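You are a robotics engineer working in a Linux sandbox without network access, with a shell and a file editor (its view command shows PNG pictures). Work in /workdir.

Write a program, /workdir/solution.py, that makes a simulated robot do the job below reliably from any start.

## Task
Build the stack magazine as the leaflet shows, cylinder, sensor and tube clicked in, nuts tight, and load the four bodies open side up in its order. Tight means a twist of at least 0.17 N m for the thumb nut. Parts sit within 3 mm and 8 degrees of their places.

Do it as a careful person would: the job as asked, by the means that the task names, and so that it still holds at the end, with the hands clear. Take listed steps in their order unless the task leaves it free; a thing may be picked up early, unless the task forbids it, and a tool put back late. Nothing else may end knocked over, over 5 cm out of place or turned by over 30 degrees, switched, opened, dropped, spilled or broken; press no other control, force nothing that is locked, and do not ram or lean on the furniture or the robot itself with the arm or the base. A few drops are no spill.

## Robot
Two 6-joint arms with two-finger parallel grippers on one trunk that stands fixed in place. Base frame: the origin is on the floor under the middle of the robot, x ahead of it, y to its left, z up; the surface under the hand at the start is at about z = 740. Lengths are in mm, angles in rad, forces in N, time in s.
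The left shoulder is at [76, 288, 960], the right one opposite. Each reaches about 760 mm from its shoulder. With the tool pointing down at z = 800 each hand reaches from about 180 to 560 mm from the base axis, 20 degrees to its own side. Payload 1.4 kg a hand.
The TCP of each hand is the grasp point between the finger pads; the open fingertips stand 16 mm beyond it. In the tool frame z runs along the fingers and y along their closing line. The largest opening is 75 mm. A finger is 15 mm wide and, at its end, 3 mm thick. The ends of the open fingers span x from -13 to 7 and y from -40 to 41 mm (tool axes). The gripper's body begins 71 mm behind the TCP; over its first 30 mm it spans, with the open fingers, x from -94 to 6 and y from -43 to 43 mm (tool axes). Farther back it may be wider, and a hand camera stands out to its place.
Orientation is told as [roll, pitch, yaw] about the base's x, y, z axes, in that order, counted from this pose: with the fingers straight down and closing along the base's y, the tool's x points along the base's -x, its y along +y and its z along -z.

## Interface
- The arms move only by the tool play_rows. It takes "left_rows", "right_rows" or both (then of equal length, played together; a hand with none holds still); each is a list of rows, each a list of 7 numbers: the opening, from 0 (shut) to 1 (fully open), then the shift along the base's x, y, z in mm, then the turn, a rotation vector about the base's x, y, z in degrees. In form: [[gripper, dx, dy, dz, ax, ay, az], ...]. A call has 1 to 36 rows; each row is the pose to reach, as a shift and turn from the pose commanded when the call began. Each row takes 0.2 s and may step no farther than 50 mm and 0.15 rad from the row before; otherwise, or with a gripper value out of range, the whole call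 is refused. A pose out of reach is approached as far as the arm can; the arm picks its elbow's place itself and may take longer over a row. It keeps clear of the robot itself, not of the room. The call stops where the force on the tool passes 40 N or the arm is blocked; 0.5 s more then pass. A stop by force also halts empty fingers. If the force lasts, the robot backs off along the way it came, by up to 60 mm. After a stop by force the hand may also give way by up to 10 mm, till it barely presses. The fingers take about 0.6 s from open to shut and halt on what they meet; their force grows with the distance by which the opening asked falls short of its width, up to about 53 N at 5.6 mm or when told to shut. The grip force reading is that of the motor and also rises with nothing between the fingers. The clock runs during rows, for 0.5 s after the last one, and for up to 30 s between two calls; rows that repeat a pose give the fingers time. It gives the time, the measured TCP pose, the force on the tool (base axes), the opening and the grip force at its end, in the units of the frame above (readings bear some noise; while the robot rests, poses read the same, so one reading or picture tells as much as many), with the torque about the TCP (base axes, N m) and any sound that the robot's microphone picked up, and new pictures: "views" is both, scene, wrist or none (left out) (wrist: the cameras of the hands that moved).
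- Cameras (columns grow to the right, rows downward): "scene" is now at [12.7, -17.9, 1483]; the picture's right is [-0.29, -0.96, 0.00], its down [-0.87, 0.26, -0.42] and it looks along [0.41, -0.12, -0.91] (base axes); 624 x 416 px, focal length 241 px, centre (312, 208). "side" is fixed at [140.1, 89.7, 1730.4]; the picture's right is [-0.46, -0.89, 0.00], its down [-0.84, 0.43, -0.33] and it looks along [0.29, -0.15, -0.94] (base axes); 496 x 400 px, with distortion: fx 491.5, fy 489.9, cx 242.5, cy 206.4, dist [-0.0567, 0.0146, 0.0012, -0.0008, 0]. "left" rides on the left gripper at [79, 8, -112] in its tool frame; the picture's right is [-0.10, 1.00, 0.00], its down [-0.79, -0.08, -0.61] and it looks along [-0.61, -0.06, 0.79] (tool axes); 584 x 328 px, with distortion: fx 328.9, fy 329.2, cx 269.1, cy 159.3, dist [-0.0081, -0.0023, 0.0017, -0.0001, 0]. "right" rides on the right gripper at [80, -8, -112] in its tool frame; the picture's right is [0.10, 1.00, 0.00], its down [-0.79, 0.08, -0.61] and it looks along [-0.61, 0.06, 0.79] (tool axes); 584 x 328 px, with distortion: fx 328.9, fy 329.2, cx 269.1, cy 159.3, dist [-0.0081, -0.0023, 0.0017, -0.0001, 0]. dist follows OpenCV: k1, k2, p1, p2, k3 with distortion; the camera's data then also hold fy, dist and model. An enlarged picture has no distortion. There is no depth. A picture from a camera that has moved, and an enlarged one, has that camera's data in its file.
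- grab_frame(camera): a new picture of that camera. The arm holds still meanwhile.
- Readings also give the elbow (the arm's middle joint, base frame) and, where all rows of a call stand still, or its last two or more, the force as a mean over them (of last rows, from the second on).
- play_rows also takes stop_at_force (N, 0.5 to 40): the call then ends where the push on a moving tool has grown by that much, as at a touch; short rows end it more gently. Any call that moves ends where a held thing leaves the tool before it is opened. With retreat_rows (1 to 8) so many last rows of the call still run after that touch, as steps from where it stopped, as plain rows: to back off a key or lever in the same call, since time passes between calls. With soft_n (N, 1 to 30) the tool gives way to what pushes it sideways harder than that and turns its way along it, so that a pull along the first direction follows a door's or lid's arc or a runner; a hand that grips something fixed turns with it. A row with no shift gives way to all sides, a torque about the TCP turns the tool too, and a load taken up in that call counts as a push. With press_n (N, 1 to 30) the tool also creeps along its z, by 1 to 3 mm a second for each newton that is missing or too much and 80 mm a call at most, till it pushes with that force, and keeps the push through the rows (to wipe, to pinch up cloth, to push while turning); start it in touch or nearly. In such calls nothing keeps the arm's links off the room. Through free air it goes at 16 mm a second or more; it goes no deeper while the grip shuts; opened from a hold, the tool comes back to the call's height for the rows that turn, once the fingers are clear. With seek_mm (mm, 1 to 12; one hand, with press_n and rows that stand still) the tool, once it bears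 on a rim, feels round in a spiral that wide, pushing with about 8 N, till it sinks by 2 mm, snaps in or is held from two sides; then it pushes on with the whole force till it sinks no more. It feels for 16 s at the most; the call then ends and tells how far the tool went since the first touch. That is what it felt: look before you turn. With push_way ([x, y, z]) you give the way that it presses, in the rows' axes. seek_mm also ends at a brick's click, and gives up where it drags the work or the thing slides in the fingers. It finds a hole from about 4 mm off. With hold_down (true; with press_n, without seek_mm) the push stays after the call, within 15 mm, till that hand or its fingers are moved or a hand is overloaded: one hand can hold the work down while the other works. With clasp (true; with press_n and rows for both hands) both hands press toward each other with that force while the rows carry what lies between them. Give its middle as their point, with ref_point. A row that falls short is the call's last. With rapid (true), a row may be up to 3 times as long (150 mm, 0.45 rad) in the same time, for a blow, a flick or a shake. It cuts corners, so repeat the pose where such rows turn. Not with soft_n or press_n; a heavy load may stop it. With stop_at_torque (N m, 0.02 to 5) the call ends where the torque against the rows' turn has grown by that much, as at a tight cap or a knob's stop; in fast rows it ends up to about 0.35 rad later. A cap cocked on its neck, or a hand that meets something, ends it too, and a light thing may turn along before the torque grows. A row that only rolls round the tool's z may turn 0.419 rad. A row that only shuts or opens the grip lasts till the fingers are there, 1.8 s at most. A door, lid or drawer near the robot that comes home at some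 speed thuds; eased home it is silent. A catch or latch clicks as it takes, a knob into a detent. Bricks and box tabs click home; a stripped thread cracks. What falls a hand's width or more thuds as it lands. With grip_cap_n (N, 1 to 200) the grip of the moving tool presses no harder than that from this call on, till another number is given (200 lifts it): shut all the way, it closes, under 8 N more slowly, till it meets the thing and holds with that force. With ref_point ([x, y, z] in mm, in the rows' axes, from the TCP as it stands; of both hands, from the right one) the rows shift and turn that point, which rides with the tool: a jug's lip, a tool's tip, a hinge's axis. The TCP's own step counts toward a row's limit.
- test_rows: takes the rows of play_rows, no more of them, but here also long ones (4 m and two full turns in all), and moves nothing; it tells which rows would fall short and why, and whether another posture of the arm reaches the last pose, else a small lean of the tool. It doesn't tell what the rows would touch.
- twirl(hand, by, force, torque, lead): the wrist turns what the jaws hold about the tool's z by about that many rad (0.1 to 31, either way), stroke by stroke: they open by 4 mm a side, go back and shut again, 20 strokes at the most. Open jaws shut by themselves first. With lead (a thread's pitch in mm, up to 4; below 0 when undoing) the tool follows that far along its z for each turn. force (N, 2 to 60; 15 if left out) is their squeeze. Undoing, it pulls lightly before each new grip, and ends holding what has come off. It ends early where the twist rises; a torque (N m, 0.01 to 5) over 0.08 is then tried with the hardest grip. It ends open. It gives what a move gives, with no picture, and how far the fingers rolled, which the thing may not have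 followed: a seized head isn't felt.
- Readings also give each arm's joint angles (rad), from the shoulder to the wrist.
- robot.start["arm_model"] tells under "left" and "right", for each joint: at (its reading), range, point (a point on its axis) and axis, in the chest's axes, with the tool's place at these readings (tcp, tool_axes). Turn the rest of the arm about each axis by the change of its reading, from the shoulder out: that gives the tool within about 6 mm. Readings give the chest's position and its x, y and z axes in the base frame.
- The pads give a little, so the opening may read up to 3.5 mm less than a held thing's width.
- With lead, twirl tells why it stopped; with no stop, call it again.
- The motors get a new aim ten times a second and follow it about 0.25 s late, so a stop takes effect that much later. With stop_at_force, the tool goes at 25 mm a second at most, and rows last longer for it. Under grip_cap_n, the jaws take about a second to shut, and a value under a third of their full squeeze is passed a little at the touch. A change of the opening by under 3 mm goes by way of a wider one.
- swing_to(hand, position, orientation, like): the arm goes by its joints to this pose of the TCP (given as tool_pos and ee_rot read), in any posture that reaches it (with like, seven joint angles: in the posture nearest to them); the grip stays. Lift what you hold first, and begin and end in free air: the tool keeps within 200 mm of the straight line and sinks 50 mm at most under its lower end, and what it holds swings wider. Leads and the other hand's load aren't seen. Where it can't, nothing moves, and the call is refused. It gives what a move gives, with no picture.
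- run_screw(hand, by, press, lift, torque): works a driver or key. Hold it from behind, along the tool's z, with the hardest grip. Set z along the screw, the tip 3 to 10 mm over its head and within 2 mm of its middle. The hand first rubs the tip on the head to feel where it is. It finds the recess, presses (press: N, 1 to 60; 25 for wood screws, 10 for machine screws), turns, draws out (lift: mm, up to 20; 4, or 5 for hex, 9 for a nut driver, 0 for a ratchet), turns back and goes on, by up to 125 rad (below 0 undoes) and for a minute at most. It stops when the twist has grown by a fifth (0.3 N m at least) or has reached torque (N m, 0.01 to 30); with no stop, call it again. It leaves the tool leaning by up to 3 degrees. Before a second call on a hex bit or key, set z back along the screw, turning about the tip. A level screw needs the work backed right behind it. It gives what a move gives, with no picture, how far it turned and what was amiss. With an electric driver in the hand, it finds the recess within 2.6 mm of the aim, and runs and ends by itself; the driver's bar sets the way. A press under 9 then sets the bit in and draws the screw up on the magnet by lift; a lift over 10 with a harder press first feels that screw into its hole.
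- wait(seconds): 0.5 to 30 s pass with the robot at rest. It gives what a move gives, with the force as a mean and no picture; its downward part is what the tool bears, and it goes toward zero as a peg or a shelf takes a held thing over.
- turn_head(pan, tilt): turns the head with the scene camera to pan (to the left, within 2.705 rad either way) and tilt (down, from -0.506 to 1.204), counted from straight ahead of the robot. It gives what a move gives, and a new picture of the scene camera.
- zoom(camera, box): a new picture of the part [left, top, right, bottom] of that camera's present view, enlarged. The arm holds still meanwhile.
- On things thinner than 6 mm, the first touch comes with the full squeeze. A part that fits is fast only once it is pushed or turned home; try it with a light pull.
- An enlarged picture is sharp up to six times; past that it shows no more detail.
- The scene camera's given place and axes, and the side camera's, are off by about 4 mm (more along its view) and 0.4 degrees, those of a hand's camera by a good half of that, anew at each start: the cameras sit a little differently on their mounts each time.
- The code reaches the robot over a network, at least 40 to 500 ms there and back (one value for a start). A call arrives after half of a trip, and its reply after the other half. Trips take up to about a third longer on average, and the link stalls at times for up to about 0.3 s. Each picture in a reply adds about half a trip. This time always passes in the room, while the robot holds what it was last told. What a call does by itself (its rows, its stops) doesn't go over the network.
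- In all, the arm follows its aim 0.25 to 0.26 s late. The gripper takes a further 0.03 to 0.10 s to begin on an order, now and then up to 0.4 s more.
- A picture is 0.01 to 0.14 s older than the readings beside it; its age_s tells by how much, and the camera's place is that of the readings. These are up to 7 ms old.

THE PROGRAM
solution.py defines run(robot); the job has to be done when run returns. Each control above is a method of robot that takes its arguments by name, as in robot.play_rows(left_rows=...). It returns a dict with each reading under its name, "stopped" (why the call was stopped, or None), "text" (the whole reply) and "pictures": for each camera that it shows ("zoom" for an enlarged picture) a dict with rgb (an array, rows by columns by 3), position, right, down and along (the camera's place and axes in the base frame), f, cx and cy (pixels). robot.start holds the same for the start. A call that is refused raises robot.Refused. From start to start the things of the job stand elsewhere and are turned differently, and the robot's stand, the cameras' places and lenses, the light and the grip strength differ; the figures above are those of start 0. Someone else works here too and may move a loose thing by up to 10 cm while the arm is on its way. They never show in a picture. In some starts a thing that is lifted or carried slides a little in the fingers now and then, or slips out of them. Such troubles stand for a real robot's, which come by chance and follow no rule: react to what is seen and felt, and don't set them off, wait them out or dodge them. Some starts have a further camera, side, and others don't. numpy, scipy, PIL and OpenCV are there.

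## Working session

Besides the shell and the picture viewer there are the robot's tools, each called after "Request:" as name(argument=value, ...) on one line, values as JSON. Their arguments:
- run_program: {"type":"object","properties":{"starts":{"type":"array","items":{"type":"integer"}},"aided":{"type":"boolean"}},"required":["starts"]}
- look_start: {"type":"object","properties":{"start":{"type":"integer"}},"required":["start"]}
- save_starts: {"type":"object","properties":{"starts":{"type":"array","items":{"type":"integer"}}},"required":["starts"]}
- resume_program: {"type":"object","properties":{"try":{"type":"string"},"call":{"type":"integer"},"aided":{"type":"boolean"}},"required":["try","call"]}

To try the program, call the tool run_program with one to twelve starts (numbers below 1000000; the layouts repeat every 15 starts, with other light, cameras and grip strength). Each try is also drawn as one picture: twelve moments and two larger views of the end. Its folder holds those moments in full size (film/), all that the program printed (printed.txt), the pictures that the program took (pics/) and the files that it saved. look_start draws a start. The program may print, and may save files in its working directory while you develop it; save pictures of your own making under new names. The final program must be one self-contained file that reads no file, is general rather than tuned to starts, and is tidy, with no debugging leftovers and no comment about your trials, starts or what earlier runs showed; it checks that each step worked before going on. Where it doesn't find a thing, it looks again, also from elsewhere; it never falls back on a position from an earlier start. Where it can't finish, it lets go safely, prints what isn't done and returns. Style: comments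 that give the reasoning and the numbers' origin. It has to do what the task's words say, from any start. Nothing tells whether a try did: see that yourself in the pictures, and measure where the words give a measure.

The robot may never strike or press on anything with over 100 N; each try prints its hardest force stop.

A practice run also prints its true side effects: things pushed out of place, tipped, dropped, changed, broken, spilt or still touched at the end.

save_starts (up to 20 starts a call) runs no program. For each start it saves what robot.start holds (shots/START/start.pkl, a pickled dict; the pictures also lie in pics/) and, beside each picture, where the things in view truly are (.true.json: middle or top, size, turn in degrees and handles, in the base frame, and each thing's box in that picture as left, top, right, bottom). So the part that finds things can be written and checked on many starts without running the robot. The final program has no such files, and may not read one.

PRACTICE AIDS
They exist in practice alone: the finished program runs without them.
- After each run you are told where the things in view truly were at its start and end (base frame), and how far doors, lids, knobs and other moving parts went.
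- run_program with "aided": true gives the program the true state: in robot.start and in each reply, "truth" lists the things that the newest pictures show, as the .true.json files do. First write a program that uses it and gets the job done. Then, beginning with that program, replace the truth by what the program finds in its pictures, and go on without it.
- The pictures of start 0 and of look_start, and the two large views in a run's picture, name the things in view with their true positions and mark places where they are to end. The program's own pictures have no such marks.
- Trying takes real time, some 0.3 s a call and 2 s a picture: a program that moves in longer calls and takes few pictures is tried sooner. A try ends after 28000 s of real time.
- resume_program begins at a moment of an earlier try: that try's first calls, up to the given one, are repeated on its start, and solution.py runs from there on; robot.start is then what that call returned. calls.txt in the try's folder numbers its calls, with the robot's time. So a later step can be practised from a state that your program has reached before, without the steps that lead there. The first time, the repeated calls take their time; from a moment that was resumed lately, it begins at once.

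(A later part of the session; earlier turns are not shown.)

```bash
cd /workdir; cat src/87_fit*; cat src/85_hands*
```

```text
# ---------------------------------------------------------------------------
# Fitting the parts in.
# ---------------------------------------------------------------------------

BRIDGE_TOP = 51.9
PUSHER_STOP = 4.8  # the pusher's x on the base when it touches the end of its channel
PITCH = 1.0  # of the studs' M6 thread
# Where to aim beside the seat after a miss, along the camera's view and across it.
SIDESTEPS = ((0, 0), (0, 0), (0.8, 0), (-0.8, 0), (0, 0.7), (0, -0.7), (1.5, 0), (-1.5, 0))


def height_over(arm, place):
    """How far the held part is above that place on the base, by the newest picture."""
    base = arm.cell.base
    base.doubt(0.5, 0.3 * DEG)
    sight(arm, base)
    return (inv(base.place @ place) @ arm.tool @ arm.grip)[2, 3]


def push_home(arm, seat, place):
    """Pushes the lined-up part down, the harder the surer it is in its guides; tells if it is home."""
    if seat.name.endswith("body"):
        arm.follow([shifted(arm.tool, -6 * EZ)], pace=2, look=True)
        return height_over(arm, place) < 4
    for force in (6, 12, 20, 30) if seat.clicks else (6, 12):
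        arm.press(force, 1.6 + seat.depth / 20, views="wrist")
        if seat.clicks and arm.clicked:
            return True
        height = height_over(arm, place)
        if height < 2.6 and not seat.clicks:
            return True
        if height > seat.depth - 2.2:
            # It stands on the rim, whose height is known. That tells how far it is from the
            # camera, which the picture of a small part leaves open by a millimetre or two.
            ray = unit((arm.grip - arm.mount)[:3, 3])
            sink = arm.tool[2, :3] @ ray
            arm.taken = shifted(arm.grip, ray * np.clip((seat.depth - height) * sink / (sink ** 2 + 0.2), -2, 2))
            return False
    return False


def edge_first(arm, aim):
    """Poses that lead the tube into its bore from aim, 3 mm above it.

    The bore leaves it only 0.5 mm a side. Tipped by 7 degrees, its low edge dips 3 mm into the
    bore; pushed that way, it is centred by the bore's wall, slides in and is set upright.
    """
    bottom, level = (aim @ arm.grip)[:3, 3], unit(aim[:3, 1] * [1, 1, 0])
    steps = ((-6, 4.5, 9), (-6, -10, 9), (4.5, -11, 9), (3.5, -12, 5), (0.5, -11.5, 0))  # ahead, up, degrees
    ways = [[pose(bottom + ahead * np.cross(axis, EZ) + up * EZ, rot(tip * DEG * axis)) @ pose(-bottom) @ aim
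             for ahead, up, tip in steps] for axis in (level, -level)]
    return max(ways, key=lambda way: arm.slack(np.array(way)).min())


def insert(arm, seat, place):
    """Brings the held part to its place on the base. After a miss it lifts it and tries again."""
    base, thing = arm.cell.base, arm.held
    points = thing.shape.corners * [1, 1, 0] if len(thing.kind.spins) < ROUND else np.zeros((1, 3))
    arm.travel(base.place @ shifted(place, (seat.depth + 12) * EZ) @ inv(arm.grip), look=True)
    arm.clicked = False
    for along, across in SIDESTEPS:
        check_grip(arm)
        sight(arm, base)
        side = (inv(base.place) @ arm.tool)[:3, 1]
        above = shifted(place, along * np.cross(side, EZ) + across * side + (seat.depth + 3) * EZ)
        aim = line_up(arm, base, above, points, seat.play)
        if seat.name == "tube":
            arm.follow(edge_first(arm, aim), pace=1.6)
        else:
            arm.follow([aim, shifted(aim, -7 * EZ)], pace=1.2)
        home = push_home(arm, seat, place)
        if not seat.name.endswith("body"):
            arm.ease()
        if home:
            return
        # A light pull tells a part that is fast, though no click was heard, from a loose one.
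        arm.follow([shifted(arm.tool, 5 * EZ)], pace=2, look=True)
        if seat.clicks and (arm.clicked or height_over(arm, place) < 1):
            return
        arm.follow([base.place @ shifted(above, 5 * EZ) @ inv(arm.grip)], pace=4, look=True)
    raise Trouble(f"the {thing.name} doesn't go in")


def push_to_stop(arm):
    """Slides the held pusher to the end of its channel, where its hole meets the cylinder's pin."""
    base, start = arm.cell.base, arm.tool
    way = base.place[:3, 0]
    for pushed in (4, 6.5, 9, 11.5):
        arm.follow([shifted(arm.tool, (4 if pushed == 4 else 2.5) * way)], pace=1, look=True)
        base.doubt(1, 0.5 * DEG)
        sight(arm, base)
        if (inv(base.place) @ arm.tool @ arm.grip)[0, 3] > PUSHER_STOP - 1.2:
            break
    # The soft arm would spring forward as the fingers open.
    arm.follow([shifted(arm.tool, min((arm.tool - start)[:3, 3] @ way + 2 - pushed, 0) * way)], pace=2)


def seated(arm, thing, shift, turn):
    """Measures a fitted part, which may be that far off: its pose on the base, and the fit's support."""
    fit = arm.fit(arm.view, thing, spread(shift, turn))
    return inv(thing.host.place) @ arm.eye(arm.view)[0] @ fit.place, fit.support


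def round_nut(nut, yaws):
    """The upright tool's poses round a nut on its stud. At this height the pads cover the nut all
    along its way, and their tips clear the bridge by 4 mm."""
    point = apply(nut.host.place, (*nut.seat[:2, 3], BRIDGE_TOP + 10))
    return np.array([flat_pose(*point, yaw) for yaw in yaws]).reshape(-1, 4, 4) @ pose(-DOWN @ PAD, DOWN)


def arc_round(arm, nut):
    """The yaws of the longest sweep, clockwise and about half a turn, that a hand can make round a nut."""
    out = nut.place[:3, 3] - SHOULDERS[arm.name]
    yaws = np.arctan2(out[1], out[0]) + np.arange(2.1, -2.1, -0.13)
    tools = round_nut(nut, yaws)
    free = (arm.slack(tools) > LEAST_SLACK) & (arm.cell.relief(nut).clearance(tools, cached_points(32)) > -1)
    runs = [list(run) for ok, run in itertools.groupby(range(len(free)), free.__getitem__) if ok]
    run = max(runs, key=len, default=[])
    spare = max(len(run) - 27, 0) // 2
    return yaws[run[spare:spare + 27]]


def reach_nut(cell, nut, holder):
    """Brings round a nut the fingers that can turn it the farthest; gives that arm and its sweep.
    holder is the arm that has just put the nut on its stud, if any."""
    arcs = {arm: arc_round(arm, nut) for arm in cell.arms}
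    arm = max(arcs, key=lambda arm: len(arcs[arm]) * (1.4 if arm is holder else 1)
              / (1 + arm.dislike(round_nut(nut, arcs[arm][4:5])).sum()))
    yaws = arcs[arm]
    if len(yaws) < 8:
        raise Trouble("no hand has room to turn the nut")
    if arm is holder and min(gap(arm.tool, tool)[1] for tool in round_nut(nut, yaws)) < 0.3:
        return arm, yaws
    if holder:
        leave(holder, 45)
    arm.opening = 32
    arm.travel(arm.raised(round_nut(nut, yaws)[4], 25), look=True)
    sight(arm, cell.base)
    arm.settle(shifted(round_nut(nut, yaws)[4], 14 * EZ))
    sight(arm, cell.base)
    arm.follow([round_nut(nut, yaws)[4]], pace=4)
    return arm, yaws


def regrip(arm, nut, yaws):
    """Opens the fingers, takes them back round the nut to the first of these yaws, and shuts them."""
    base = nut.host
    here = np.argmin([gap(arm.tool, tool)[1] for tool in round_nut(nut, yaws)])
    moved = arm.reply["stopped"] or gap(arm.tool, round_nut(nut, yaws)[here])[0] > 4
    arm.open(32, **({"views": "wrist"} if moved else {}))
    if moved:  # a hard twist may have taken the loose base along
        base.doubt(3, 3 * DEG)
        sight(arm, base)
    arm.follow(round_nut(nut, yaws[here::-1]), pace=40, look=True)
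    for attempt in range(3):
        base.doubt(0.5, 0.3 * DEG)
        sight(arm, base)
        if gap(arm.tool, round_nut(nut, yaws)[0])[0] < 3 + attempt:
            break
        arm.settle(round_nut(nut, yaws)[0])
    place, support = seated(arm, nut, (0.2, 0.2, 2), 0.5 * DEG)
    if support > LEAST_SUPPORT:
        nut.seat = shifted(nut.seat, (place - nut.seat)[2, 3] * EZ)
    arm.open(0)
    if not 18 < arm.width < 24:
        raise Trouble("the fingers didn't close squarely on the nut")


def turn_nut(arm, nut, turns, **options):
    """Turns the gripped nut clockwise through these angles; gives the twist that is felt at the end."""
    axis, tool = pose(nut.place[:3, 3]), arm.tool
    tools = [axis @ flat_pose(0, 0, -PITCH * turn / (2 * np.pi), -turn) @ inv(axis) @ tool for turn in turns]
    reply = arm.play([row_to(arm.reading, arm.reading_for(tool)) for tool in tools], **options)
    return reply[arm.name + "_moment"][2]


def tighten(arm, yaws, nut):
    """Runs a nut down its stud, stroke by stroke, and pulls it tight.

    Once it bears on the bridge the twist grows by 1 N m for each rad, and at about 0.4 N m the
    pads slip, which spares the thread. A stroke's stop at 0.3 N m includes the joints' friction,
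    so a pull of 0.55 rad follows, and the twist must then stand well over the 0.17 N m asked for.
    """
    free, bears = [0.06], False  # the twist that is felt while the nut runs freely
    for _ in range(500 // (len(yaws) - 4)):  # 10 turns; the thread takes 6
        regrip(arm, nut, yaws)
        if bears:
            if turn_nut(arm, nut, np.minimum(0.05 * np.arange(1, 14), 0.55)) - np.median(free) > 0.22:
                return leave(arm, 45)
            bears = False
        else:
            twist = turn_nut(arm, nut, 0.13 * np.arange(1, len(yaws) - 3), stop_at_torque=0.3)
            hard = arm.reply["stopped"] or twist - np.median(free) > 0.2
            free += [] if hard else [twist]
            bears = hard and nut.seat[2, 3] < BRIDGE_TOP + 2.5  # its height is seen to about 1.5 mm
    raise Trouble("the nut doesn't get tight")


# ---------------------------------------------------------------------------
# Handling: take a thing, put it down, fit it in.
# ---------------------------------------------------------------------------

LEAST_SUPPORT = 0.4  # true fits find 55 to 100 % of the edges


def look_from(cell, eyes, target):
    """Takes a picture of target from one of these points; gives the arm that did."""
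    (tool, cost), arm = min(((arm.viewpoint(eyes, target), arm) for arm in cell.arms), key=lambda best: best[0][1])
    if cost == np.inf:
        raise Trouble("no hand gets a view")
    arm.travel(tool, look=True)
    return arm


def look_at(cell, thing):
    middle = thing.corners.mean(0)
    return look_from(cell, np.concatenate([middle + r * spokes(EZ, 12) + 190 * EZ for r in (90, 160)]), middle)


def sight(arm, thing):
    """Measures a thing in the hand's newest picture. A second try allows that it was nudged, or
    that the arm is farther off than usual."""
    for _ in range(2):
        fit = arm.fit(arm.view, thing)
        if fit.support > LEAST_SUPPORT:
            arm.believe(fit)
            return
        thing.doubt(6, 5 * DEG)
        arm.belief.fade(arm.foot, 1, [4] * 3)
    raise Trouble(f"the {thing.name} isn't where it was expected")


def take(arm, thing, hold, width):
    """Closes the fingers on a thing, with the tool at hold in the thing's frame."""
    thing.suspect = True  # till it has been put down again
    height = max(thing.corners[:, 2].max() - (thing.place @ hold)[2, 3] + 28, 30)
    arm.opening = min(width + ROOM_TO_TAKE, FULL_OPENING)
    arm.travel(arm.raised(thing.place @ hold, height), look=True)
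    sight(arm, thing)
    if gap(arm.tool, arm.raised(thing.place @ hold, height))[0] > 5:  # a large correction is checked first
        arm.follow([arm.raised(thing.place @ hold, height - 5)], pace=15, look=True)
        sight(arm, thing)
    arm.follow([shifted(thing.place @ hold, 25 * EZ), thing.place @ hold], pace=12, look=True)
    for attempt in range(5):
        sight(arm, thing)
        miss = pose_step(inv(arm.tool) @ thing.place @ hold)
        if norm(miss[:3] / (1.5, 2, 1.2)) < 1 + attempt / 3 and norm(miss[3:]) < 2.5 * DEG:
            break
        if attempt == 4 or (arm.reply[arm.name + "_wrist_force"][2] > 12 and miss[2] > 3):
            raise Trouble(f"the fingers don't get round the {thing.name}")
        arm.settle(thing.place @ hold)
    arm.open(0)
    if not width - 4.5 < arm.width < width + 2:
        arm.open(width + ROOM_TO_TAKE)
        raise Trouble(f"the fingers didn't close squarely on the {thing.name}")
    # Closing centres the thing between the pads and squares it with them.
    arm.held = thing
    arm.taken = arm.grip = step_pose(miss * [1, 0, 1, 0, 1, 0]) @ inv(hold)


def check_grip(arm):
    """Measures the held thing in a close picture, once as it was taken and once as if it had slid."""
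    points = apply(inv(arm.mount) @ arm.grip, arm.held.shape.corners)
    view = arm.close_up(points, 8)
    fit, slid = arm.look_at_held(view, 1), arm.look_at_held(view, 5)
    if slid.support > fit.support + 0.12:
        fit, arm.taken = slid, arm.mount @ slid.place
    if fit.support < 0.35:
        raise Trouble(f"the {arm.held.name} doesn't lie in the fingers as it should")
    arm.grip = arm.mount @ fit.place


def leave(arm, height):
    """Lets go, rises by height and takes a picture."""
    arm.held = None
    arm.open(arm.width + 1 + ROOM_TO_LEAVE)
    above = arm.raised(arm.tool, height)
    try:
        arm.follow([above], pace=15, look=True)
    except Trouble:  # the first rows only took a load off, or a finger brushed the part
        arm.follow([above], pace=15, look=True)


def put(arm, goal):
    """Sets the held thing down on the table."""
    thing = arm.held
    arm.travel(arm.raised(goal @ inv(arm.grip), 20), look=True)
    check_grip(arm)
    tool = goal @ inv(arm.grip)
    arm.follow([shifted(tool, 12 * EZ), shifted(tool, -0.7 * EZ)], pace=5)
    thing.lay(shifted(goal, ((arm.tool @ arm.grip) - goal)[:3, 3] * [1, 1, 0]), 1.5, 2 * DEG)
    leave(arm, 30)
    sight(arm, thing)
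    thing.suspect = False


def set_aside(arm):
    """Lowers the held thing onto the nearest free spot, by touch, as it may lie askew in the fingers."""
    places, room = free_places(arm.cell, arm.held, None)
    tools = places[room > 25] @ inv(arm.grip)
    costs = np.linalg.norm(tools - arm.tool, axis=-2) @ (1, 0, 1, 0.01)
    good = np.minimum(arm.slack(tools), arm.slack(pose(30 * EZ) @ tools)) > LEAST_SLACK
    good &= arm.cell.relief(arm.held).clearance(tools, cached_points(round(arm.width + 10))) > -2
    tool = tools[np.where(good, costs, np.inf).argmin()] if good.any() else arm.held.place @ inv(arm.grip)
    arm.travel(arm.raised(tool, 30))
    arm.follow([shifted(tool, 18 * EZ)], pace=6)
    arm.press(3, 3)
    arm.held.lay(arm.tool @ arm.grip, 4, 10 * DEG)
    leave(arm, 50)


def offset(place, goal, points):
    """How far the worst of these points of a thing at place lies beside its goal."""
    return np.linalg.norm((apply(place, points) - apply(goal, points))[:, :2], axis=1).max()


def line_up(arm, base, seat, points, play):
    """Brings the held thing to seat, in the base's frame, and gives the tool's best pose to aim at.

    Each move ends a little off at random, so later misses are only corrected in part.
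    """
    aim = base.place @ seat @ inv(arm.grip)
    for attempt in range(1, 7):
        arm.settle(aim)
        sight(arm, base)
        miss = offset(arm.tool @ arm.grip, base.place @ seat, points)
        aim = between(arm.tool, base.place @ seat @ inv(arm.grip), max(1 / attempt, (miss - 1) / max(miss, 1)))
        if miss < play * (0.7 + 0.3 * attempt):
            return aim
    raise Trouble(f"the {arm.held.name} can't be lined up")


def drag(move):
    """Pulls the base along by a post; of a long way, only the first 100 mm."""
    arm, base = move.arm, move.thing
    path = move.path if len(move.path) < 9 else move.path[:6]
    take(arm, base, move.hold, move.width)
    arm.held = None  # it stays on the table
    tools = [place @ inv(path[0]) @ arm.tool for place in path]
    # The soft arm trails its aim by 9 mm under the base's friction, and by more at times.
    lead = 9 * unit((tools[-1] - arm.tool)[:3, 3])
    with contextlib.suppress(Trouble):
        arm.follow(tools[1:] + [shifted(tools[-1], lead)], pace=8)
    if not arm.reply["stopped"]:
        arm.play([np.r_[-lead, 0, 0, 0]])
    k = np.argmin([gap(tool, arm.tool)[0] for tool in tools])
    base.lay(shifted(path[k], (arm.tool - tools[k])[:3, 3] * [1, 1, 0]), 8, 8 * DEG)
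    leave(arm, 70)
    sight(arm, base)
```

```bash
cd /workdir; cat src/70_robot*; cat src/75_cell*
```

```text
# ---------------------------------------------------------------------------
# The robot: cameras that measure, and arms that go where the belief says they truly are.
# ---------------------------------------------------------------------------

class Camera:
    """A camera whose true place differs from its reading by unknowns of the belief."""

    def __init__(self, cell, name):
        self.cell, self.name, self.belief = cell, name, cell.belief
        self.view = View(cell.robot.start["pictures"][name])  # the newest whole picture

    def frame(self):
        self.view = View(self.cell.robot.grab_frame(camera=self.name)["pictures"][self.name])
        return self.view

    def close_up(self, points, margin):
        """An enlarged picture of these points in the camera's frame, and margin mm round them."""
        pixels = self.view.project(points) + 0.5
        size = self.view.size
        span = np.ptp(pixels, axis=0) + 2 * margin * self.view.f / points[:, 2].mean()
        span = size * np.clip((span / size).max(), 1 / 6, 1)  # past six times there is no more detail
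        corner = np.clip((pixels.min(0) + pixels.max(0) - span) / 2, 0, size - span)
        box = [float(v) for v in (*corner, *(corner + span))]
        return View(self.cell.robot.zoom(camera=self.name, box=box)["pictures"]["zoom"])

    def fit(self, view, thing, loose=spread(0.15, 0.1 * DEG), doubt=None):
        """Fits a thing where the belief expects it; loose is how far it may be off besides.
        It is sought within doubt mm, or as far off and as much turned as the belief allows."""
        eye, eye_slopes = self.eye(view)
        guess, back = inv(eye) @ thing.place, inv(thing.place)
        slopes = adjoint(back) @ (thing.slopes() - eye_slopes)
        cov = slopes @ self.belief.cov @ slopes.T + loose
        joined = [seat.part for seat in self.cell.seats if seat.done and seat.part.host is thing]
        others = [(shape, back @ place) for shape, place in self.cell.items([thing, *joined], (eye[:3, 3], thing))]
        fit = Fit(view, thing.shape, guess, cov, lambda place: [(shape, place @ p) for shape, p in others] + self.own_items(),
                  [(part.shape, part.seat) for part in joined])
        fit.slopes, fit.expected, fit.thing = slopes, cov, thing
        up, step = back[:3, 2], 6 / thing.kind.radius  # a step turns the thing's ends by 6 mm
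        steps = 0 if doubt else min(round(2.5 * np.sqrt(up @ cov[3:, 3:] @ up) / step), 9)
        doubt = doubt or 3 * np.sqrt(np.linalg.eigvalsh(cov[:3, :3]).max()) + 2
        fit.search(doubt * view.f[0] / max(guess[2, 3], 60), np.outer(np.arange(-steps, steps + 1) * step, up))
        return fit.refine([width for width in (4, 2.5, 1.5, 0.8, 0.4) if width < max(2, doubt / 3)])

    def believe(self, fit):
        def miss():
            return pose_step(inv(fit.thing.place) @ self.eye(fit.view)[0] @ fit.place)

        self.belief.absorb(fit.slopes, fit.expected, fit.cov, miss)


class Head(Camera):
    def __init__(self, cell):
        super().__init__(cell, "scene")
        self.block = self.belief.add((4, 4, 7, 0.4 * DEG, 0.4 * DEG, 0.4 * DEG))  # as the task tells

    def eye(self, view):
        """The camera's true pose, and how it moves in the room with each unknown."""
        eye = view.pose @ step_pose(self.belief.mean[self.block])
        slopes = np.zeros((6, len(self.belief.mean)))
        slopes[:, self.block] = adjoint(eye)
        return eye, slopes

    def own_items(self):
        return []

    def mosaic(self, pan):
        """The table and the leaflet in one large picture, put together from nine enlarged ones."""
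        robot = self.cell.robot
        self.view = View(robot.turn_head(pan=pan, tilt=0.9)["pictures"]["scene"])
        self.belief.fade(self.block, 1, [1.5] * 3 + [0.15 * DEG] * 3)  # the neck doesn't repeat exactly
        tile = self.view.size / 4
        nearest = self.view.project(apply(inv(self.view.pose), (200, 0, TABLE_Z)))
        corner = np.clip(np.rint(nearest - tile * (1.5, 3)), 0, tile)
        tiles = [[robot.zoom(camera="scene", box=(np.tile(corner + tile * (i, j), 2) + (0, 0, *tile)).tolist())
                  ["pictures"]["zoom"] for i in range(3)] for j in range(3)]
        return View({**tiles[0][0], "rgb": np.vstack([np.hstack([t["rgb"] for t in row]) for row in tiles])})


class Arm(Camera):
    """An arm with its hand and camera.

    Its readings miss the truth by up to 6 degrees. A zero error and a slight gain error in each
    joint and a shift of its foot explain that but for a rest of about 0.8 mm and 0.15 degrees,
    which is new after each move (backlash, mostly) and four times as large while it presses.
    The sizes of all these errors were fitted to pictures of things whose places were known.
    """

    MIDDLE = np.array([0, 0.6, 1.4, 1.0, 0, 0])  # a usual posture, from which the gain errors count
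    ZEROS, GAINS = np.array([1, 1.2, 1.2, 2.5, 2, 3.3]) * DEG, np.array([-5, 0, -9, -10, 5, 0]) / 1000
    REST = np.array([0.8, 0.8, 0.6, 0.15 * DEG, 0.15 * DEG, 0.15 * DEG])

    def __init__(self, cell, hand):
        super().__init__(cell, hand)
        self.zeros, self.gains, self.foot, self.rest = map(
            self.belief.add, (self.ZEROS, [0.008] * 6, [25.0] * 3, self.REST))
        self.belief.mean[self.gains] = self.GAINS
        self.take(cell.robot.start)
        # In the first posture the errors nearly cancel at the fingertips.
        slopes = adjoint(pose(-self.reading[:3, 3])) @ self.slopes(self.reading)
        self.belief.observe(slopes[:3], (self.reading - self.tool)[:3, 3], (5, 5, 3))
        start, model = cell.robot.start, cell.robot.start["arm_model"][hand]
        tool = (pose(start["chest position"], np.transpose(start["chest axes"]))
                @ pose(model["tcp"], np.transpose(model["tool_axes"])))
        self.given_mount = self.mount = step_pose(pose_step(inv(tool) @ self.view.pose))
        self.opening = FULL_OPENING  # as ordered
        self.held = None  # the thing in the fingers
        self.taken = self.grip = None  # its pose in the tool's frame: as taken, and as last seen
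        self.clicked = self.calibrated = False
        self.errand, self.mishaps = PARKS[hand], []  # where it last went, and where that ended in trouble

    def take(self, reply):
        self.reply = reply
        axes = Rotation.from_euler("xyz", reply[self.name + "_ee_rot"]).as_matrix() @ DOWN
        self.reading = pose(reply[self.name + "_tool_pos"], axes)
        self.width = reply[self.name + "_gripper_width"]

    def true(self, reading):
        angles, points, axes = posture(self.name, reading)
        mean = self.belief.mean
        tool = bend(reading, points, axes, mean[self.zeros] + mean[self.gains] * (angles - self.MIDDLE))
        return shifted(tool, mean[self.foot]) @ step_pose(mean[self.rest])

    def reading_for(self, tool):
        reading = tool
        for _ in range(4):
            reading = reading @ inv(self.true(reading)) @ tool
        return reading

    @property
    def tool(self):
        return self.true(self.reading)

    def slopes(self, reading):
        """How the hand moves in the room with each of the belief's unknowns."""
        tool = self.true(reading)
        angles = posture(self.name, reading)[0]
        _, points, axes = posture(self.name, shifted(tool, -self.belief.mean[self.foot]))
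        slopes = np.zeros((6, len(self.belief.mean)))
        slopes[:, self.zeros] = np.c_[np.cross(points + self.belief.mean[self.foot], axes), axes].T
        slopes[:, self.gains] = slopes[:, self.zeros] * (angles - self.MIDDLE)
        slopes[:3, self.foot] = np.eye(3)
        slopes[:, self.rest] = adjoint(tool)
        return slopes

    def eye(self, view):
        reading = view.pose @ inv(self.given_mount)
        return self.true(reading) @ self.mount, self.slopes(reading)

    def own_items(self, held=True):
        items = [(cached_hand(round(self.width)), inv(self.mount))]
        if held and self.held:
            items.append((self.held.shape, inv(self.mount) @ self.grip))
        return items

    def find_fingers(self):
        """Measures where the camera sits on the hand, by the outline of the open fingers."""
        cov = adjoint(self.given_mount) @ spread((2, 2, 3), 0.25 * DEG) @ adjoint(self.given_mount).T
        fit = Fit(self.view, hand_shape(FULL_OPENING), inv(self.given_mount), cov)
        fit.search(20).refine([2, 1, 0.6, 0.4])
        if fit.support > 0.65:
            self.mount = inv(fit.place)
        return fit.support > 0.65

    def look_at_held(self, view, doubt):
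        """Measures how the held thing lies in the fingers. The pads centre it and square it."""
        cov = spread(np.multiply((1, 0.3, 1), doubt), np.multiply((0.5, 1.5, 0.5), doubt * DEG))
        cov = adjoint(inv(self.taken)) @ cov @ adjoint(inv(self.taken)).T
        fit = Fit(view, self.held.shape, inv(self.mount) @ self.taken, cov, lambda _: self.own_items(False))
        return fit.search((2 + 2 * doubt) * view.f[0] / 140).refine([1.5, 0.8, 0.4, 0.25])

    def joints(self, tools):
        """The joints' readings at these true poses, but for the small errors."""
        mean = self.belief.mean
        return posture(self.name, pose(-mean[self.foot]) @ tools)[0] - mean[self.zeros]

    def slack(self, tools):
        """How far (rad) the tightest joint is from its end; below zero the pose is out of reach.
        Each 2 mm that are left of the arm's length, or beside the robot's own body, count as 0.01 rad."""
        angles = self.joints(tools)
        room = np.minimum(angles - JOINT_LOW, JOINT_HIGH - angles).min(-1)
        bent = angles[..., 2] - FOREARM_BEND + min(self.belief.mean[self.zeros[2]], 0)
        length = UPPER_ARM * FOREARM / (UPPER_ARM + FOREARM) * bent * np.abs(bent) / 2
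        return np.minimum(room, np.minimum(0.025 + length / 200, 0.05 + trunk_room(self.name, tools) / 200))

    def dislike(self, tools):
        """A cost for poses like those at which something went wrong, so that a new try differs."""
        cost = np.zeros(np.shape(tools)[:-2])
        for mishap in self.mishaps:
            far = ((tools - mishap)[..., :2, 3] ** 2).sum(-1) / 50 ** 2
            turned = ((tools - mishap)[..., :3, :3] ** 2).sum((-1, -2)) / 0.5 ** 2
            cost += np.exp(-far - turned)
        return cost

    def call(self, control, **arguments):
        reply = getattr(self.cell.robot, control)(**arguments)
        for arm in self.cell.arms:
            arm.take(reply)
        self.belief.fade(self.rest, 0, self.REST)
        self.clicked |= "snap" in reply.get("heard", "")
        if self.name in reply.get("pictures", {}):
            self.view = View(reply["pictures"][self.name])
            self.reading = self.view.pose @ inv(self.given_mount)  # steadier than the tool's own reading
        return reply

    def play(self, steps, **options):
        """Plays rows, each a shift and a rotation vector."""
        rows = [[float(v) for v in (self.opening / FULL_OPENING, *step[:3], *step[3:] / DEG)] for step in steps]
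        reply = self.call("play_rows", **{self.name + "_rows": rows}, **options)
        if self.held and self.width < 4:
            thing, self.held = self.held, None
            raise Trouble(f"the {thing.name} has slipped out of the fingers")
        return reply

    def play_poses(self, readings, origin, **options):
        """Goes from the reading origin through the others. An arm that counts as blocked right at
        its goal only sticks in its joints."""
        stopped = self.play([row_to(origin, reading) for reading in readings], **options)["stopped"]
        if (stopped and "blocked" not in stopped) or norm((self.reading - readings[-1])[:3, 3]) > 20:
            raise Trouble(f"the {self.name} arm was held up ({stopped or 'short of its goal'})")

    def follow(self, path, pace=30.0, look=False, **options):
        """Moves along true poses at up to pace mm a row, easing in and out."""
        path = [self.reading] + [self.reading_for(tool) for tool in path]
        steps = [pose_step(inv(a) @ b) for a, b in zip(path, path[1:])]
        # Rows may turn by 0.15 rad, so 0.1 rad counts as much as 30 mm.
        marks = np.cumsum([0] + [max(norm(s[:3]), 300 * norm(s[3:]), 1e-3) for s in steps])
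        count = int(np.ceil(marks[-1] / pace)) + 2 * (marks[-1] > 10)
        speeds = np.minimum(np.minimum(np.arange(count) + 1, count - np.arange(count)), 3)
        poses = []
        for mark in np.cumsum(speeds) / speeds.sum() * marks[-1]:
            k = min(np.searchsorted(marks, mark), len(steps))
            poses.append(between(path[k - 1], path[k], (mark - marks[k - 1]) / (marks[k] - marks[k - 1])))
        origin, most = path[0], min(int(840 / pace), 35)  # rows in one call, for under half a turn
        while poses:
            batch, poses = poses[:most], poses[most:]
            if poses or not look:
                self.play_poses(batch, origin, **options)
            else:  # one more row lets it come to rest for the picture
                self.play_poses(batch + batch[-1:], origin, views="wrist", **options)
            origin = batch[-1]

    def settle(self, tool):
        """Comes down on a pose from 9 mm above it, and takes a picture.

        A joint sticks till its aim is about 2 mm off at the tool. A shrinking circle leaves every
        joint in the middle of that band, so the arm ends within about 0.4 mm of its usual miss.
        """
        shift, turn = gap(self.tool, tool)
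        if shift > 25 or turn > 0.1:
            self.follow([shifted(tool, 9 * EZ)], pace=12)
        heights = np.r_[5, np.linspace(9, 7, 8), 5.5, 4, 2.5, 1.3, 0.4, 0]
        radii = np.r_[1.5, np.linspace(3, 0, 8), np.zeros(6)]
        way = radii[:, None] * np.resize(spokes(EZ, 5), (len(radii), 3)) + np.outer(heights, EZ)
        self.play_poses([self.reading_for(shifted(tool, step)) for step in way], self.reading, views="wrist")

    def press(self, force, seconds, **options):
        """Pushes straight down. The push stays till the arm is moved or eased."""
        way = unit((self.reading_for(shifted(self.tool, -5 * EZ)) - self.reading)[:3, 3])
        self.play(np.zeros((round(seconds / 0.2), 6)), press_n=force, push_way=way.tolist(), **options)
        self.belief.fade(self.rest, 0, 4 * self.REST)

    def ease(self):
        """Takes a push off again; the soft arm's aim lies a millimetre deeper for each newton of it."""
        self.press(1, 1.2)

    def open(self, opening, **options):
        self.opening = min(opening, FULL_OPENING)
        return self.play(np.zeros((2, 6)), **options)

    def raised(self, tool, height, least=0.04):
        """The pose that much higher, drawn back toward the shoulder if the reach is too short."""
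        tool = shifted(tool, height * EZ)
        back = unit((SHOULDERS[self.name] - tool[:3, 3]) * [1, 1, 0])
        options = [shifted(tool, back * k) for k in range(0, 200, 5)]
        slack = self.slack(options)
        return options[np.argmax(slack >= min(least, slack.max()))]

    def vantage(self, point, roll, height):
        """A pose above a point, or as near to that as the arm gets, with the hand rolled so far."""
        out = unit((point - SHOULDERS[self.name]) * [1, 1, 0])
        axes = rot(np.arctan2(out[1], out[0]) * EZ) @ rot(-15 * DEG * EY) @ rot(roll * EZ) @ DOWN
        return self.raised(pose(point - 10 * out, axes), height, 0.15)

    def climb(self, tool, relief, points):
        """Poses that lead up from this one till these points of the hand are well clear of everything."""
        poses = [tool]
        while relief.clearance(poses[-1], ((), (), points)) < 6 and len(poses) < 50:
            poses.append(self.raised(tool, 6 * len(poses)))
        return poses

    def way_across(self, start, end, relief, points):
        """Poses from start to end with all joints turning evenly, so that each of them is in reach.
        They are well clear of the things, and no nearer to the robot or the wall than need be."""
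        zeros, foot = self.belief.mean[self.zeros], self.belief.mean[self.foot]
        ends = self.joints(np.array([start, end]))
        low, high = np.minimum(ends, JOINT_LOW + 0.06), np.maximum(ends, JOINT_HIGH - 0.06)
        for detour in detours():
            stops = ends[0], *np.clip(ends + detour, low, high), ends[1]
            angles = np.vstack([np.linspace(a, b, int(np.abs(b - a).max() / 0.04) + 2) for a, b in zip(stops, stops[1:])])
            tools = pose(foot) @ tool_at(self.name, angles + zeros)
            room = np.minimum(trunk_room(self.name, tool_at(self.name, angles)),
                              self.cell.wall - 20 - apply(tools, points)[..., 1].max(-1))
            if relief.clearance(tools, ((), (), points)).min() > 3 and room.min() > min(0, room[0], room[-1]) - 3:
                return tools
        raise Trouble(f"the {self.name} arm finds no free way")

    def travel(self, goal, headroom=0, **options):
        """Goes up, across and down to goal, clear of all that is known and of whatever else may
        stand headroom mm high. The other arm makes room first."""
        for other in self.cell.arms:
            if other is not self and goal is not PARKS[self.name]:
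                other.park()
        self.errand = goal
        relief = Relief(self.cell.items() + self.cell.easel, headroom)
        points = np.vstack(cached_points(round(max(self.opening, self.width))))
        if self.held:
            points = np.r_[points, apply(self.grip, self.held.shape.corners)]
        up, down = self.climb(self.tool, relief, points), self.climb(goal, relief, points)
        across = self.way_across(up[-1], down[-1], relief, points)
        # The errors also change a little with the posture, in ways that the belief doesn't model.
        change = np.sqrt(norm(self.joints(goal) - self.joints(self.tool)))
        self.belief.fade(np.r_[self.zeros, self.foot], 1, np.multiply([0.12 * DEG] * 6 + [1] * 3, change))
        self.follow([*up[1:], *across, *down[::-1]], **options)

    def park(self):
        """Goes home, over the highest that a stray part could stand: the tube on the bridge."""
        if gap(self.tool, PARKS[self.name])[0] > 50:
            self.travel(PARKS[self.name], headroom=135)

    def viewpoint(self, eyes, target):
        """The handiest pose that puts the camera at one of these eyes (the first are the best) with
        the target above the fingers in its picture, and what that costs."""
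        angles = itertools.product(range(0, 360, 15), range(-20, 41, 10), range(-30, 31, 15))
        axes = Rotation.from_euler("ZYX", list(angles), degrees=True).as_matrix() @ DOWN
        tools = np.tile(np.eye(4), (len(eyes), len(axes), 1, 1))
        tools[..., :3, :3], tools[..., :3, 3] = axes, eyes[:, None] - axes @ self.mount[:3, 3]
        points = np.einsum("ei,aij->eaj", target - eyes, axes @ self.mount[:3, :3])
        share = self.view.project(points) / self.view.size
        good = (np.abs(share - (0.47, 0.24)) < (0.3, 0.1)).all(-1) & (self.slack(tools) > 0.1)
        if good.any():
            good[good] = self.cell.relief().clearance(tools[good], ((), (), np.vstack(cached_points(FULL_OPENING)))) > 0
        costs = np.linalg.norm(tools - self.tool, axis=-2) @ (1, 0, 1, 0.01) + np.linspace(0, 1, len(eyes))[:, None]
        costs += 3 * self.dislike(tools)
        best = np.unravel_index(np.where(good, costs, np.inf).argmin(), good.shape)
        return tools[best], costs[best] if good.any() else np.inf


def row_to(origin, goal):
    return np.r_[goal[:3, 3] - origin[:3, 3], rotvec(goal @ inv(origin))]


@functools.lru_cache(None)
def cached_hand(opening):
    return hand_shape(opening)


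@functools.lru_cache(None)
def cached_points(opening):
    return hand_points(opening)


class Cell:
    """The robot and all that it knows of its table."""

    def __init__(self, robot):
        self.robot, self.belief = robot, Belief()
        self.head = Head(self)
        self.arms = [Arm(self, hand) for hand in HANDS]
        self.things, self.seats = [], []
        self.base = self.table_front = None
        self.wall = 420.0  # the y of the wall on the left; till it is seen, just beyond the arm
        self.easel = []  # the shape and pose of the leaflet's stand, once it is found

    @property
    def fixtures(self):
        wall = Shape(1000)
        wall.box((0, 1100), (self.wall - 5, 800), (0, 900), "white")
        return self.easel + [(wall, pose(TABLE_Z * EZ))]

    def loose(self, name=None):
        """The parts (of that name) that are still to be fitted."""
        return [t for t in self.things if t is not self.base and not (t.host or t.lost) and name in (None, t.name)]

    def parts_of(self, thing):
        """The shapes of a thing and of all that is fitted to it, with their poses in its frame."""
        return [(thing.shape, pose())] + [(t.shape, t.seat) for t in self.things if t.host is thing]

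    def items(self, without=(), near=None):
        """Shapes and poses of the things that aren't held; with near = (eye, thing), only of
        those that may hide that thing or show right behind it."""
        held = [arm.held for arm in self.arms]
        things = [t for t in self.things if t not in without and t not in held and not (t.host or t).lost]
        if near:
            eye, target = near[0], near[1].place[:3, 3]
            line = target + np.outer(np.linspace(-0.1, 0.2, 7), eye - target)
            things = [t for t in things if np.linalg.norm((line - t.place[:3, 3])[:, :2], axis=1).min()
                      < t.kind.radius + near[1].kind.radius + 10]
        return [(t.shape, t.place) for t in things]

    def relief(self, without=None):
        return Relief(self.items([without]) + self.fixtures)
```

```bash
cd /workdir; cat src/80_plan*; cat src/60_world*
```

```text
# ---------------------------------------------------------------------------
# Planning: which hand takes a part, how, and by way of which spot on the table.
# ---------------------------------------------------------------------------

PAD = np.array([-1.0, 0.0, 10.0])  # the point of the pads that takes hold, 6 mm from their end
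ROOM_TO_TAKE, ROOM_TO_LEAVE = 14.0, 8.0  # how much wider than the part the fingers stand
LEAST_SLACK, SEAT_SLACK = 0.05, 0.08  # rad; lining up at a seat takes more
STOP_COST = 3.0  # setting a part down on the way counts as much as leaning by 40 degrees twice


class Grips:
    """Ways to hold a part: the tool's poses in the part's frame, each with a width and a cost.

    The hand may lean about its closing line, which is what gives it the reach for far things, and
    take hold a little higher to clear what is beneath. up is the upward direction in the part's
    frame where it is taken; where it is left upright, the hand leans by lean at most.
    """

    def __init__(self, holds, up=EZ, lean=55 * DEG, rises=(0, 1.5, 3, 4.5)):
        tools, widths, costs = [], [], []
        for (point, axis, width, cost), way, angle in itertools.product(holds, (1, -1), range(-55, 56, 5)):
            y = way * axis
            z = rot(angle * DEG * y) @ -EZ
            if abs(angle) * DEG > lean or up @ z > -np.cos(56 * DEG) or abs(up @ y) > 0.2:
                continue
            axes = np.c_[np.cross(y, z), y, z]
            for rise in rises:
                tools.append(pose(point + rise * unit(up + EZ) - axes @ PAD, axes))
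                widths.append(width)
                costs.append(cost + rise / 10)
        self.tools, self.widths, self.costs = np.reshape(tools, (-1, 4, 4)), np.array(widths), np.array(costs)

    def rate(self, arm, places, relief=None, seat=None):
        """The cost of each grip at each of the part's places, on the table or at a seat: infinite
        if out of reach or blocked."""
        hover, room, least = (seat.depth + 15, ROOM_TO_LEAVE, SEAT_SLACK) if seat else (35, ROOM_TO_TAKE, LEAST_SLACK)
        tools = np.asarray(places)[..., None, :, :] @ self.tools
        slack = np.minimum(arm.slack(tools), arm.slack(pose(hover * EZ) @ tools) + 0.02)
        lean = np.arccos(np.clip(-tools[..., 2, 2], -1, 1))
        costs = np.where(slack > least, (lean / (35 * DEG)) ** 2 + 0.06 / np.maximum(slack, 0.01), np.inf)
        costs += arm.dislike(tools)
        for width in set(self.widths) if relief else ():
            chosen = np.isfinite(costs) & (self.widths == width)
            if chosen.any():
                clear = relief.clearance(tools[chosen], cached_points(min(width + room, FULL_OPENING))) >= 0
                costs[chosen] += np.where(clear, 0, np.inf)
        return costs


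class Move:
    """One hand takes a thing with the tool at hold (in the thing's frame) and leaves it at goal."""

    def __init__(self, arm, thing, hold, width, goal, cost):
        self.arm, self.thing, self.hold, self.width, self.goal, self.cost = arm, thing, hold, width, goal, cost
        self.path = [thing.place, goal]


def cheapest(moves):
    return min(filter(None, moves), key=lambda move: move.cost, default=None)


def alike(thing):
    """The poses that a thing may be said to have, all with the same side up."""
    places = thing.place @ thing.kind.spins
    return places[np.linalg.norm(places[:, 2, :3] - places[0, 2, :3], axis=1) < 0.1]


def plan_move(cell, thing, goal, seat=None):
    """The best move of a thing to goal, which is that seat's place or one on the table; or None."""
    here, there = alike(thing), goal @ (seat or thing.kind).spins
    up = here[0, 2, :3]
    grips = Grips(seat.holds, up, seat.lean) if seat else Grips(thing.kind.holds, up)
    reliefs = cell.relief(), cell.relief(without=thing)
    best = None
    for arm in cell.arms if len(grips.tools) else ():
        take, leave = grips.rate(arm, here, reliefs[0]), grips.rate(arm, there, reliefs[1], seat)
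        costs = take.min(0) + leave.min(0) + grips.costs
        k = costs.argmin()
        if costs[k] < (best.cost if best else np.inf):
            spin = inv(thing.place) @ here[take[:, k].argmin()]
            best = Move(arm, thing, spin @ grips.tools[k], grips.widths[k],
                        there[leave[:, k].argmin()] @ inv(spin), costs[k])
    return best


def free_places(cell, thing, lane):
    """Upright poses on the table, by spot and turn, and how much room each leaves round the thing."""
    spots = itertools.product(np.arange(cell.table_front + 25, 570, 25), np.arange(-420, cell.wall - 100, 30))
    places = np.array([flat_pose(x, y, TABLE_Z, 0) for x, y in spots])[:, None] @ KINDS["nut"].spins
    rim = apply(places, thing.shape.corners[::3].tolist() + [(0, 0, 0)])
    ground = Shape(1000)
    if lane is not None:
        ground.prism(lane, TABLE_Z, TABLE_Z + 1, "table")
    room = Relief(cell.items([thing]) + cell.fixtures + [(ground, pose())]).distance(rim).min(-1)
    room[rim[..., 0].min(-1) < cell.table_front + 15] = 0
    return places[room.max(1) > 20], room[room.max(1) > 20]


def plan_stop(cell, thing, goal, seat, lane=None):
    """The best move of a thing to a free spot, from where it is to go on to goal; or None."""
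    places, room = free_places(cell, thing, lane)
    here = alike(thing)
    first = Grips(thing.kind.holds, here[0, 2, :3], rises=(1.5, 4.5))
    second = Grips(seat.holds, EZ, seat.lean, rises=(0,))
    legs, relief = np.full((2, *room.shape), np.inf), cell.relief()
    for arm in cell.arms if len(first.tools) else ():
        take = first.rate(arm, here, relief).min(0) + first.costs
        leave = second.rate(arm, goal @ seat.spins, seat=seat).min(0) + second.costs
        for leg, grips, end in zip(legs, (first, second), (take, leave)):
            if np.isfinite(end).any():
                np.minimum(leg, (grips.rate(arm, places) + end).min(-1), out=leg)
    # Turns that leave the thing the same needn't be the same for both legs.
    legs = legs.reshape(2, len(places), len(thing.kind.spins), -1).min(2)
    places, room = places[:, :legs.shape[2]], room[:, :legs.shape[2]]
    # Where one stop won't do, the thing comes nearer to the ground that both hands share.
    nearer = 4 * STOP_COST + np.linalg.norm(places[..., :2, 3] - (cell.table_front, 0), axis=-1) / 50
    costs = legs[0] + np.minimum(legs[1], nearer) + np.where(room > 20, (35 / np.maximum(room, 1)) ** 2, np.inf)
    for k in np.argsort(costs, axis=None)[:12]:
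        move = np.isfinite(costs.flat[k]) and plan_move(cell, thing, places.reshape(-1, 4, 4)[k])
        if move:
            move.cost = costs.flat[k] + STOP_COST
            return move
    return None


def lane_of(move):
    """The outline of the ground that a thing and the hand's low parts sweep along a move's path."""
    hand = apply(move.hold, np.vstack(cached_points(move.width + ROOM_TO_TAKE)))
    points = apply(move.path, np.r_[move.thing.shape.corners, hand]).reshape(-1, 3)
    return outline_of(points[points[:, 2] < TABLE_Z + 65])


def in_lane(cell, move):
    """The parts that are in the way of that move, the nearest to the robot first."""
    lane, now = lane_of(move), outline_of(move.thing.corners)
    things = [t for t in cell.loose() if t is not move.thing
              and beside(lane, t.corners) < min(18, beside(now, t.corners) - 1)]
    return sorted(things, key=lambda t: t.place[0, 3])


def plan_aside(cell, move, base_place):
    """A move of one of the parts that are in another move's way."""
    for thing in in_lane(cell, move):
        seat = next(seat for seat in cell.seats if seat.name == thing.name and not seat.part)
        aside = plan_stop(cell, thing, base_place @ seat.pose, seat, lane_of(move))
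        if aside:
            return aside
    raise Trouble(f"no hand can get at the {move.thing.name}")


def plan_step(cell, seat):
    """The next move toward filling a seat, and whether it ends there."""
    goal, things = cell.base.place @ seat.pose, cell.loose(seat.name)
    direct = cheapest(plan_move(cell, thing, goal, seat) for thing in things)
    if direct and direct.cost < STOP_COST + 1.5:
        return direct, True
    move = cheapest([direct] + [plan_stop(cell, thing, goal, seat) for thing in things])
    if move:
        return move, move is direct
    # Neighbours are in the way of the grip that would be the best without them.
    wishes = []
    for thing, arm in itertools.product(things, cell.arms):
        here = alike(thing)
        grips = Grips(thing.kind.holds, here[0, 2, :3])
        relief = Relief([(t.shape, t.place) for t in cell.things if t is thing or t not in cell.loose()] + cell.fixtures)
        costs = grips.rate(arm, here, relief) + grips.costs
        wishes += [Move(arm, thing, inv(thing.place) @ here[j] @ grips.tools[k], grips.widths[k], thing.place, costs[j, k])
                   for j, k in np.argwhere(np.isfinite(costs))]
    if not wishes:
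        raise Trouble(f"the {seat.name} is out of reach")
    return plan_aside(cell, cheapest(wishes), cell.base.place), False


def nut_slack(cell, places):
    """How well the studs can be reached from straight above, with the base at each of these places."""
    rolls = KINDS["nut"].spins @ pose(axes=DOWN)
    slack = [[arm.slack(places[:, None] @ pose((*stud, STUD_TOP + 20)) @ rolls) for arm in cell.arms] for stud in STUDS]
    return np.sort(slack)[..., -10].max(1).min(0)  # over more than half a turn of the hand


def towed(place, post, way):
    """The base's pose after one post has been pulled by way; it swings in behind like a trailer.

    Its friction against turning acts as if it stood on a ring of 50 mm radius.
    """
    lever = place[:3, :3] @ (*post, 0)
    angle = wrap(np.arctan2(lever[1], lever[0]) - np.arctan2(way[1], way[0]))
    left = 2 * np.arctan(np.tan(angle / 2) * np.exp(-norm(way) * norm(post) / (50 ** 2 + norm(post) ** 2)))
    return shifted(place, lever + way) @ flat_pose(0, 0, 0, left - angle) @ pose((-post[0], -post[1], 0))


def efforts_at(cell, places):
    """What each part costs with the base at each of these places: as it lies now, and set aside."""
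    efforts = {}
    for seat in (seat for seat in cell.seats if not seat.part):
        grips = Grips(seat.holds, EZ, seat.lean, rises=(0,))
        goals = (places @ seat.pose)[:, None] @ seat.spins
        leave = np.array([grips.rate(arm, goals, seat=seat).min(1) + grips.costs for arm in cell.arms])
        for thing in [t for t in cell.loose(seat.name) if t not in efforts][:1]:
            take = np.array([grips.rate(arm, alike(thing)).min(0) for arm in cell.arms])
            stop = leave.min((0, 2)) + STOP_COST + 1
            efforts[thing] = np.minimum((take[:, None] + leave).min((0, 2)), stop), stop
    return efforts


def plan_drag(cell):
    """The drag that brings the base to where the job takes the least effort; None if it may stay."""
    base = cell.base
    post = min(STUDS, key=lambda post: apply(base.place, (*post, 0))[0])
    ways = np.array([(0, 0, 0), *itertools.product(range(-260, 21, 12), range(-300, 301, 15), [0])], float)
    ways = ways[ways @ base.place[:3, :3] @ (*post, 0) >= 0]  # a trailer can't be pushed
    places = np.array([towed(base.place, post, way) for way in ways])
    corners, fixtures = apply(places, base.shape.corners), Relief(cell.fixtures)
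    room = np.minimum(corners[..., 0].min(1) - cell.table_front, fixtures.distance(corners).min(1) - 60)
    # Less is asked of the place where it stands than of one to aim at, as a drag ends a little off.
    spare = np.where(ways.any(1), 1, 0)
    good = (room > -20 + 22 * spare) & (nut_slack(cell, places) > SEAT_SLACK + 0.01 + 0.04 * spare)
    ways, places = ways[good], places[good]
    efforts = efforts_at(cell, places)
    moves = [Move(None, base, None, 0, base.place, sum(e[0][0] for e in efforts.values()) - 2)] if good[0] else []
    grips = Grips([hold for hold in base.kind.holds if hold[0][:2] == post], rises=(0,))
    relief = Relief([(t.shape, t.place) for t in cell.things if t not in cell.loose()] + cell.fixtures)
    for arm in cell.arms:
        costs = grips.rate(arm, base.place, relief) + grips.rate(arm, places)
        for k in np.flatnonzero(np.isfinite(costs.min(1)) & ways.any(1)):
            move = Move(arm, base, grips.tools[costs[k].argmin()], 16, places[k], costs[k].min())
            count = int(norm(ways[k]) / 20) + 1
            move.path = [towed(base.place, post, ways[k] * step / count) for step in range(count + 1)]
            aside = in_lane(cell, move)
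            move.cost += norm(ways[k]) / 100 + sum(e[t in aside][k] for t, e in efforts.items())
            room = fixtures.distance(apply(move.path, base.shape.corners)).min(1)
            if room.min() > min(35, room[0] - 3):  # its far corner swings out toward the leaflet
                moves.append(move)
    if not moves or cheapest(moves).cost == np.inf:
        raise Trouble("there is no way to bring the base within reach")
    return cheapest(moves) if cheapest(moves).arm else None


# ---------------------------------------------------------------------------
# What is known of the room.
# ---------------------------------------------------------------------------

TABLE_Z = 740.0


class Trouble(Exception):
    """A step didn't work. The job looks at the table anew and tries it again."""


class Belief:
    """A Kalman filter over the things' places and the errors of the arms and the head."""

    def __init__(self):
        self.mean, self.cov = np.zeros(0), np.zeros((0, 0))

    def add(self, deviations):
        """Makes room for further unknowns and gives their numbers."""
        block = len(self.mean) + np.arange(len(deviations))
        self.mean, self.cov = np.pad(self.mean, (0, len(block))), np.pad(self.cov, (0, len(block)))
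        self.fade(block, 0, deviations)
        return block

    def fade(self, block, kept, deviations):
        """Keeps that share of what is known of some unknowns, and adds fresh doubt."""
        self.mean[block] *= kept
        self.cov[block] *= kept
        self.cov[:, block] *= kept
        self.cov[block, block] += np.square(deviations)

    def observe(self, slopes, miss, deviations):
        """Takes in a measurement that lies so far from what was believed."""
        gain = self.cov @ slopes.T @ np.linalg.inv(slopes @ self.cov @ slopes.T + np.diag(np.square(deviations)))
        self.mean += gain @ miss
        self.cov -= gain @ slopes @ self.cov

    def absorb(self, slopes, expected, found, miss):
        """Takes in a fit whose covariance shrank from expected to found. miss() tells how far
        the fit lies from the belief; repeating the step makes up for the large turns."""
        gain = self.cov @ slopes.T @ np.linalg.inv(expected)
        left = miss() - slopes @ gain @ miss()
        for k in range(3):
            self.mean += gain @ (miss() - left * (k > 0))
        self.cov -= gain @ (expected - found) @ gain.T


class Thing:
    """A thing that lies on the table in the attitude rest, or sits at seat in the frame of host."""

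    def __init__(self, belief, name):
        self.belief, self.name, self.kind, self.shape = belief, name, KINDS[name], KINDS[name].shape
        self.block = belief.add(np.zeros(3))  # x, y, yaw
        self.host = self.seat = None
        self.rest, self.lost = pose(), True
        self.suspect = False  # it has given trouble, so it may have tumbled

    def lay(self, place, shift, turn):
        """Notes a new place on the table, good to that shift and turn."""
        self.host = self.seat = None
        self.lost = False
        self.rest = pose((0, 0, place[2, 3]), place[:3, :3])
        self.belief.fade(self.block, 0, (shift, shift, turn))
        self.belief.mean[self.block[:2]] = place[:2, 3]

    def doubt(self, shift, turn):
        self.belief.fade((self.host or self).block, 1, (shift, shift, turn))

    @property
    def place(self):
        if self.host:
            return self.host.place @ self.seat
        x, y, yaw = self.belief.mean[self.block]
        return flat_pose(x, y, 0, yaw) @ self.rest

    @property
    def corners(self):
        return apply(self.place, self.shape.corners)

    def slopes(self):
        """How the thing moves in the room with each of the belief's unknowns."""
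        if self.host:
            return self.host.slopes()
        out = np.zeros((6, len(self.belief.mean)))
        out[:, self.block] = adjoint(pose((*self.belief.mean[self.block[:2]], 0)))[:, [0, 1, 5]]
        return out


class Relief:
    """A map, in mm squares, of how high things stand. What is free in it can be reached from above."""

    ORIGIN, SIZE = np.array([150, -600]), (800, 1150)
    # Room to spare (beside, beneath) for the fingertips, the fingers' roots and the rest of the hand.
    MARGINS = ((2, 1.5), (6, 4), (14, 8))

    def __init__(self, items, least=0):
        self.top = np.full(self.SIZE, TABLE_Z, np.float32)
        hulls = [apply(place, solid.corners) for shape, place in items for solid in shape.solids]
        for corners in sorted(hulls, key=lambda corners: corners[:, 2].max()):
            cells = np.rint(outline_of(corners) - self.ORIGIN).astype(np.int32)
            cv2.fillConvexPoly(self.top, cells[:, ::-1].copy(), float(corners[:, 2].max()))
        np.maximum(self.top, TABLE_Z + least, out=self.top)

    def layers(self):
        discs = (cv2.getStructuringElement(cv2.MORPH_ELLIPSE, (2 * side + 1,) * 2) for side, _ in self.MARGINS)
        return [cv2.dilate(self.top, disc) + beneath for disc, (_, beneath) in zip(discs, self.MARGINS)]

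    def distances(self):
        return cv2.distanceTransform(np.uint8(self.top <= TABLE_Z), cv2.DIST_L2, 5)

    def look_up(self, layer, points):
        cells = np.clip(np.rint(points[..., :2] - self.ORIGIN).astype(int), 0, np.subtract(self.SIZE, 1))
        return layer[cells[..., 0], cells[..., 1]]

    def distance(self, points):
        """How far each point lies beside the nearest thing."""
        return self.look_up(self.distances, points)

    def clearance(self, tools, groups):
        """How far the tool could sink from each pose; groups has its points for each margin."""
        room = []
        for layer, points in zip(self.layers, groups):
            if len(points):
                points = apply(tools, points)
                room.append((points[..., 2] - self.look_up(layer, points)).min(-1))
        return np.min(room, 0)
```

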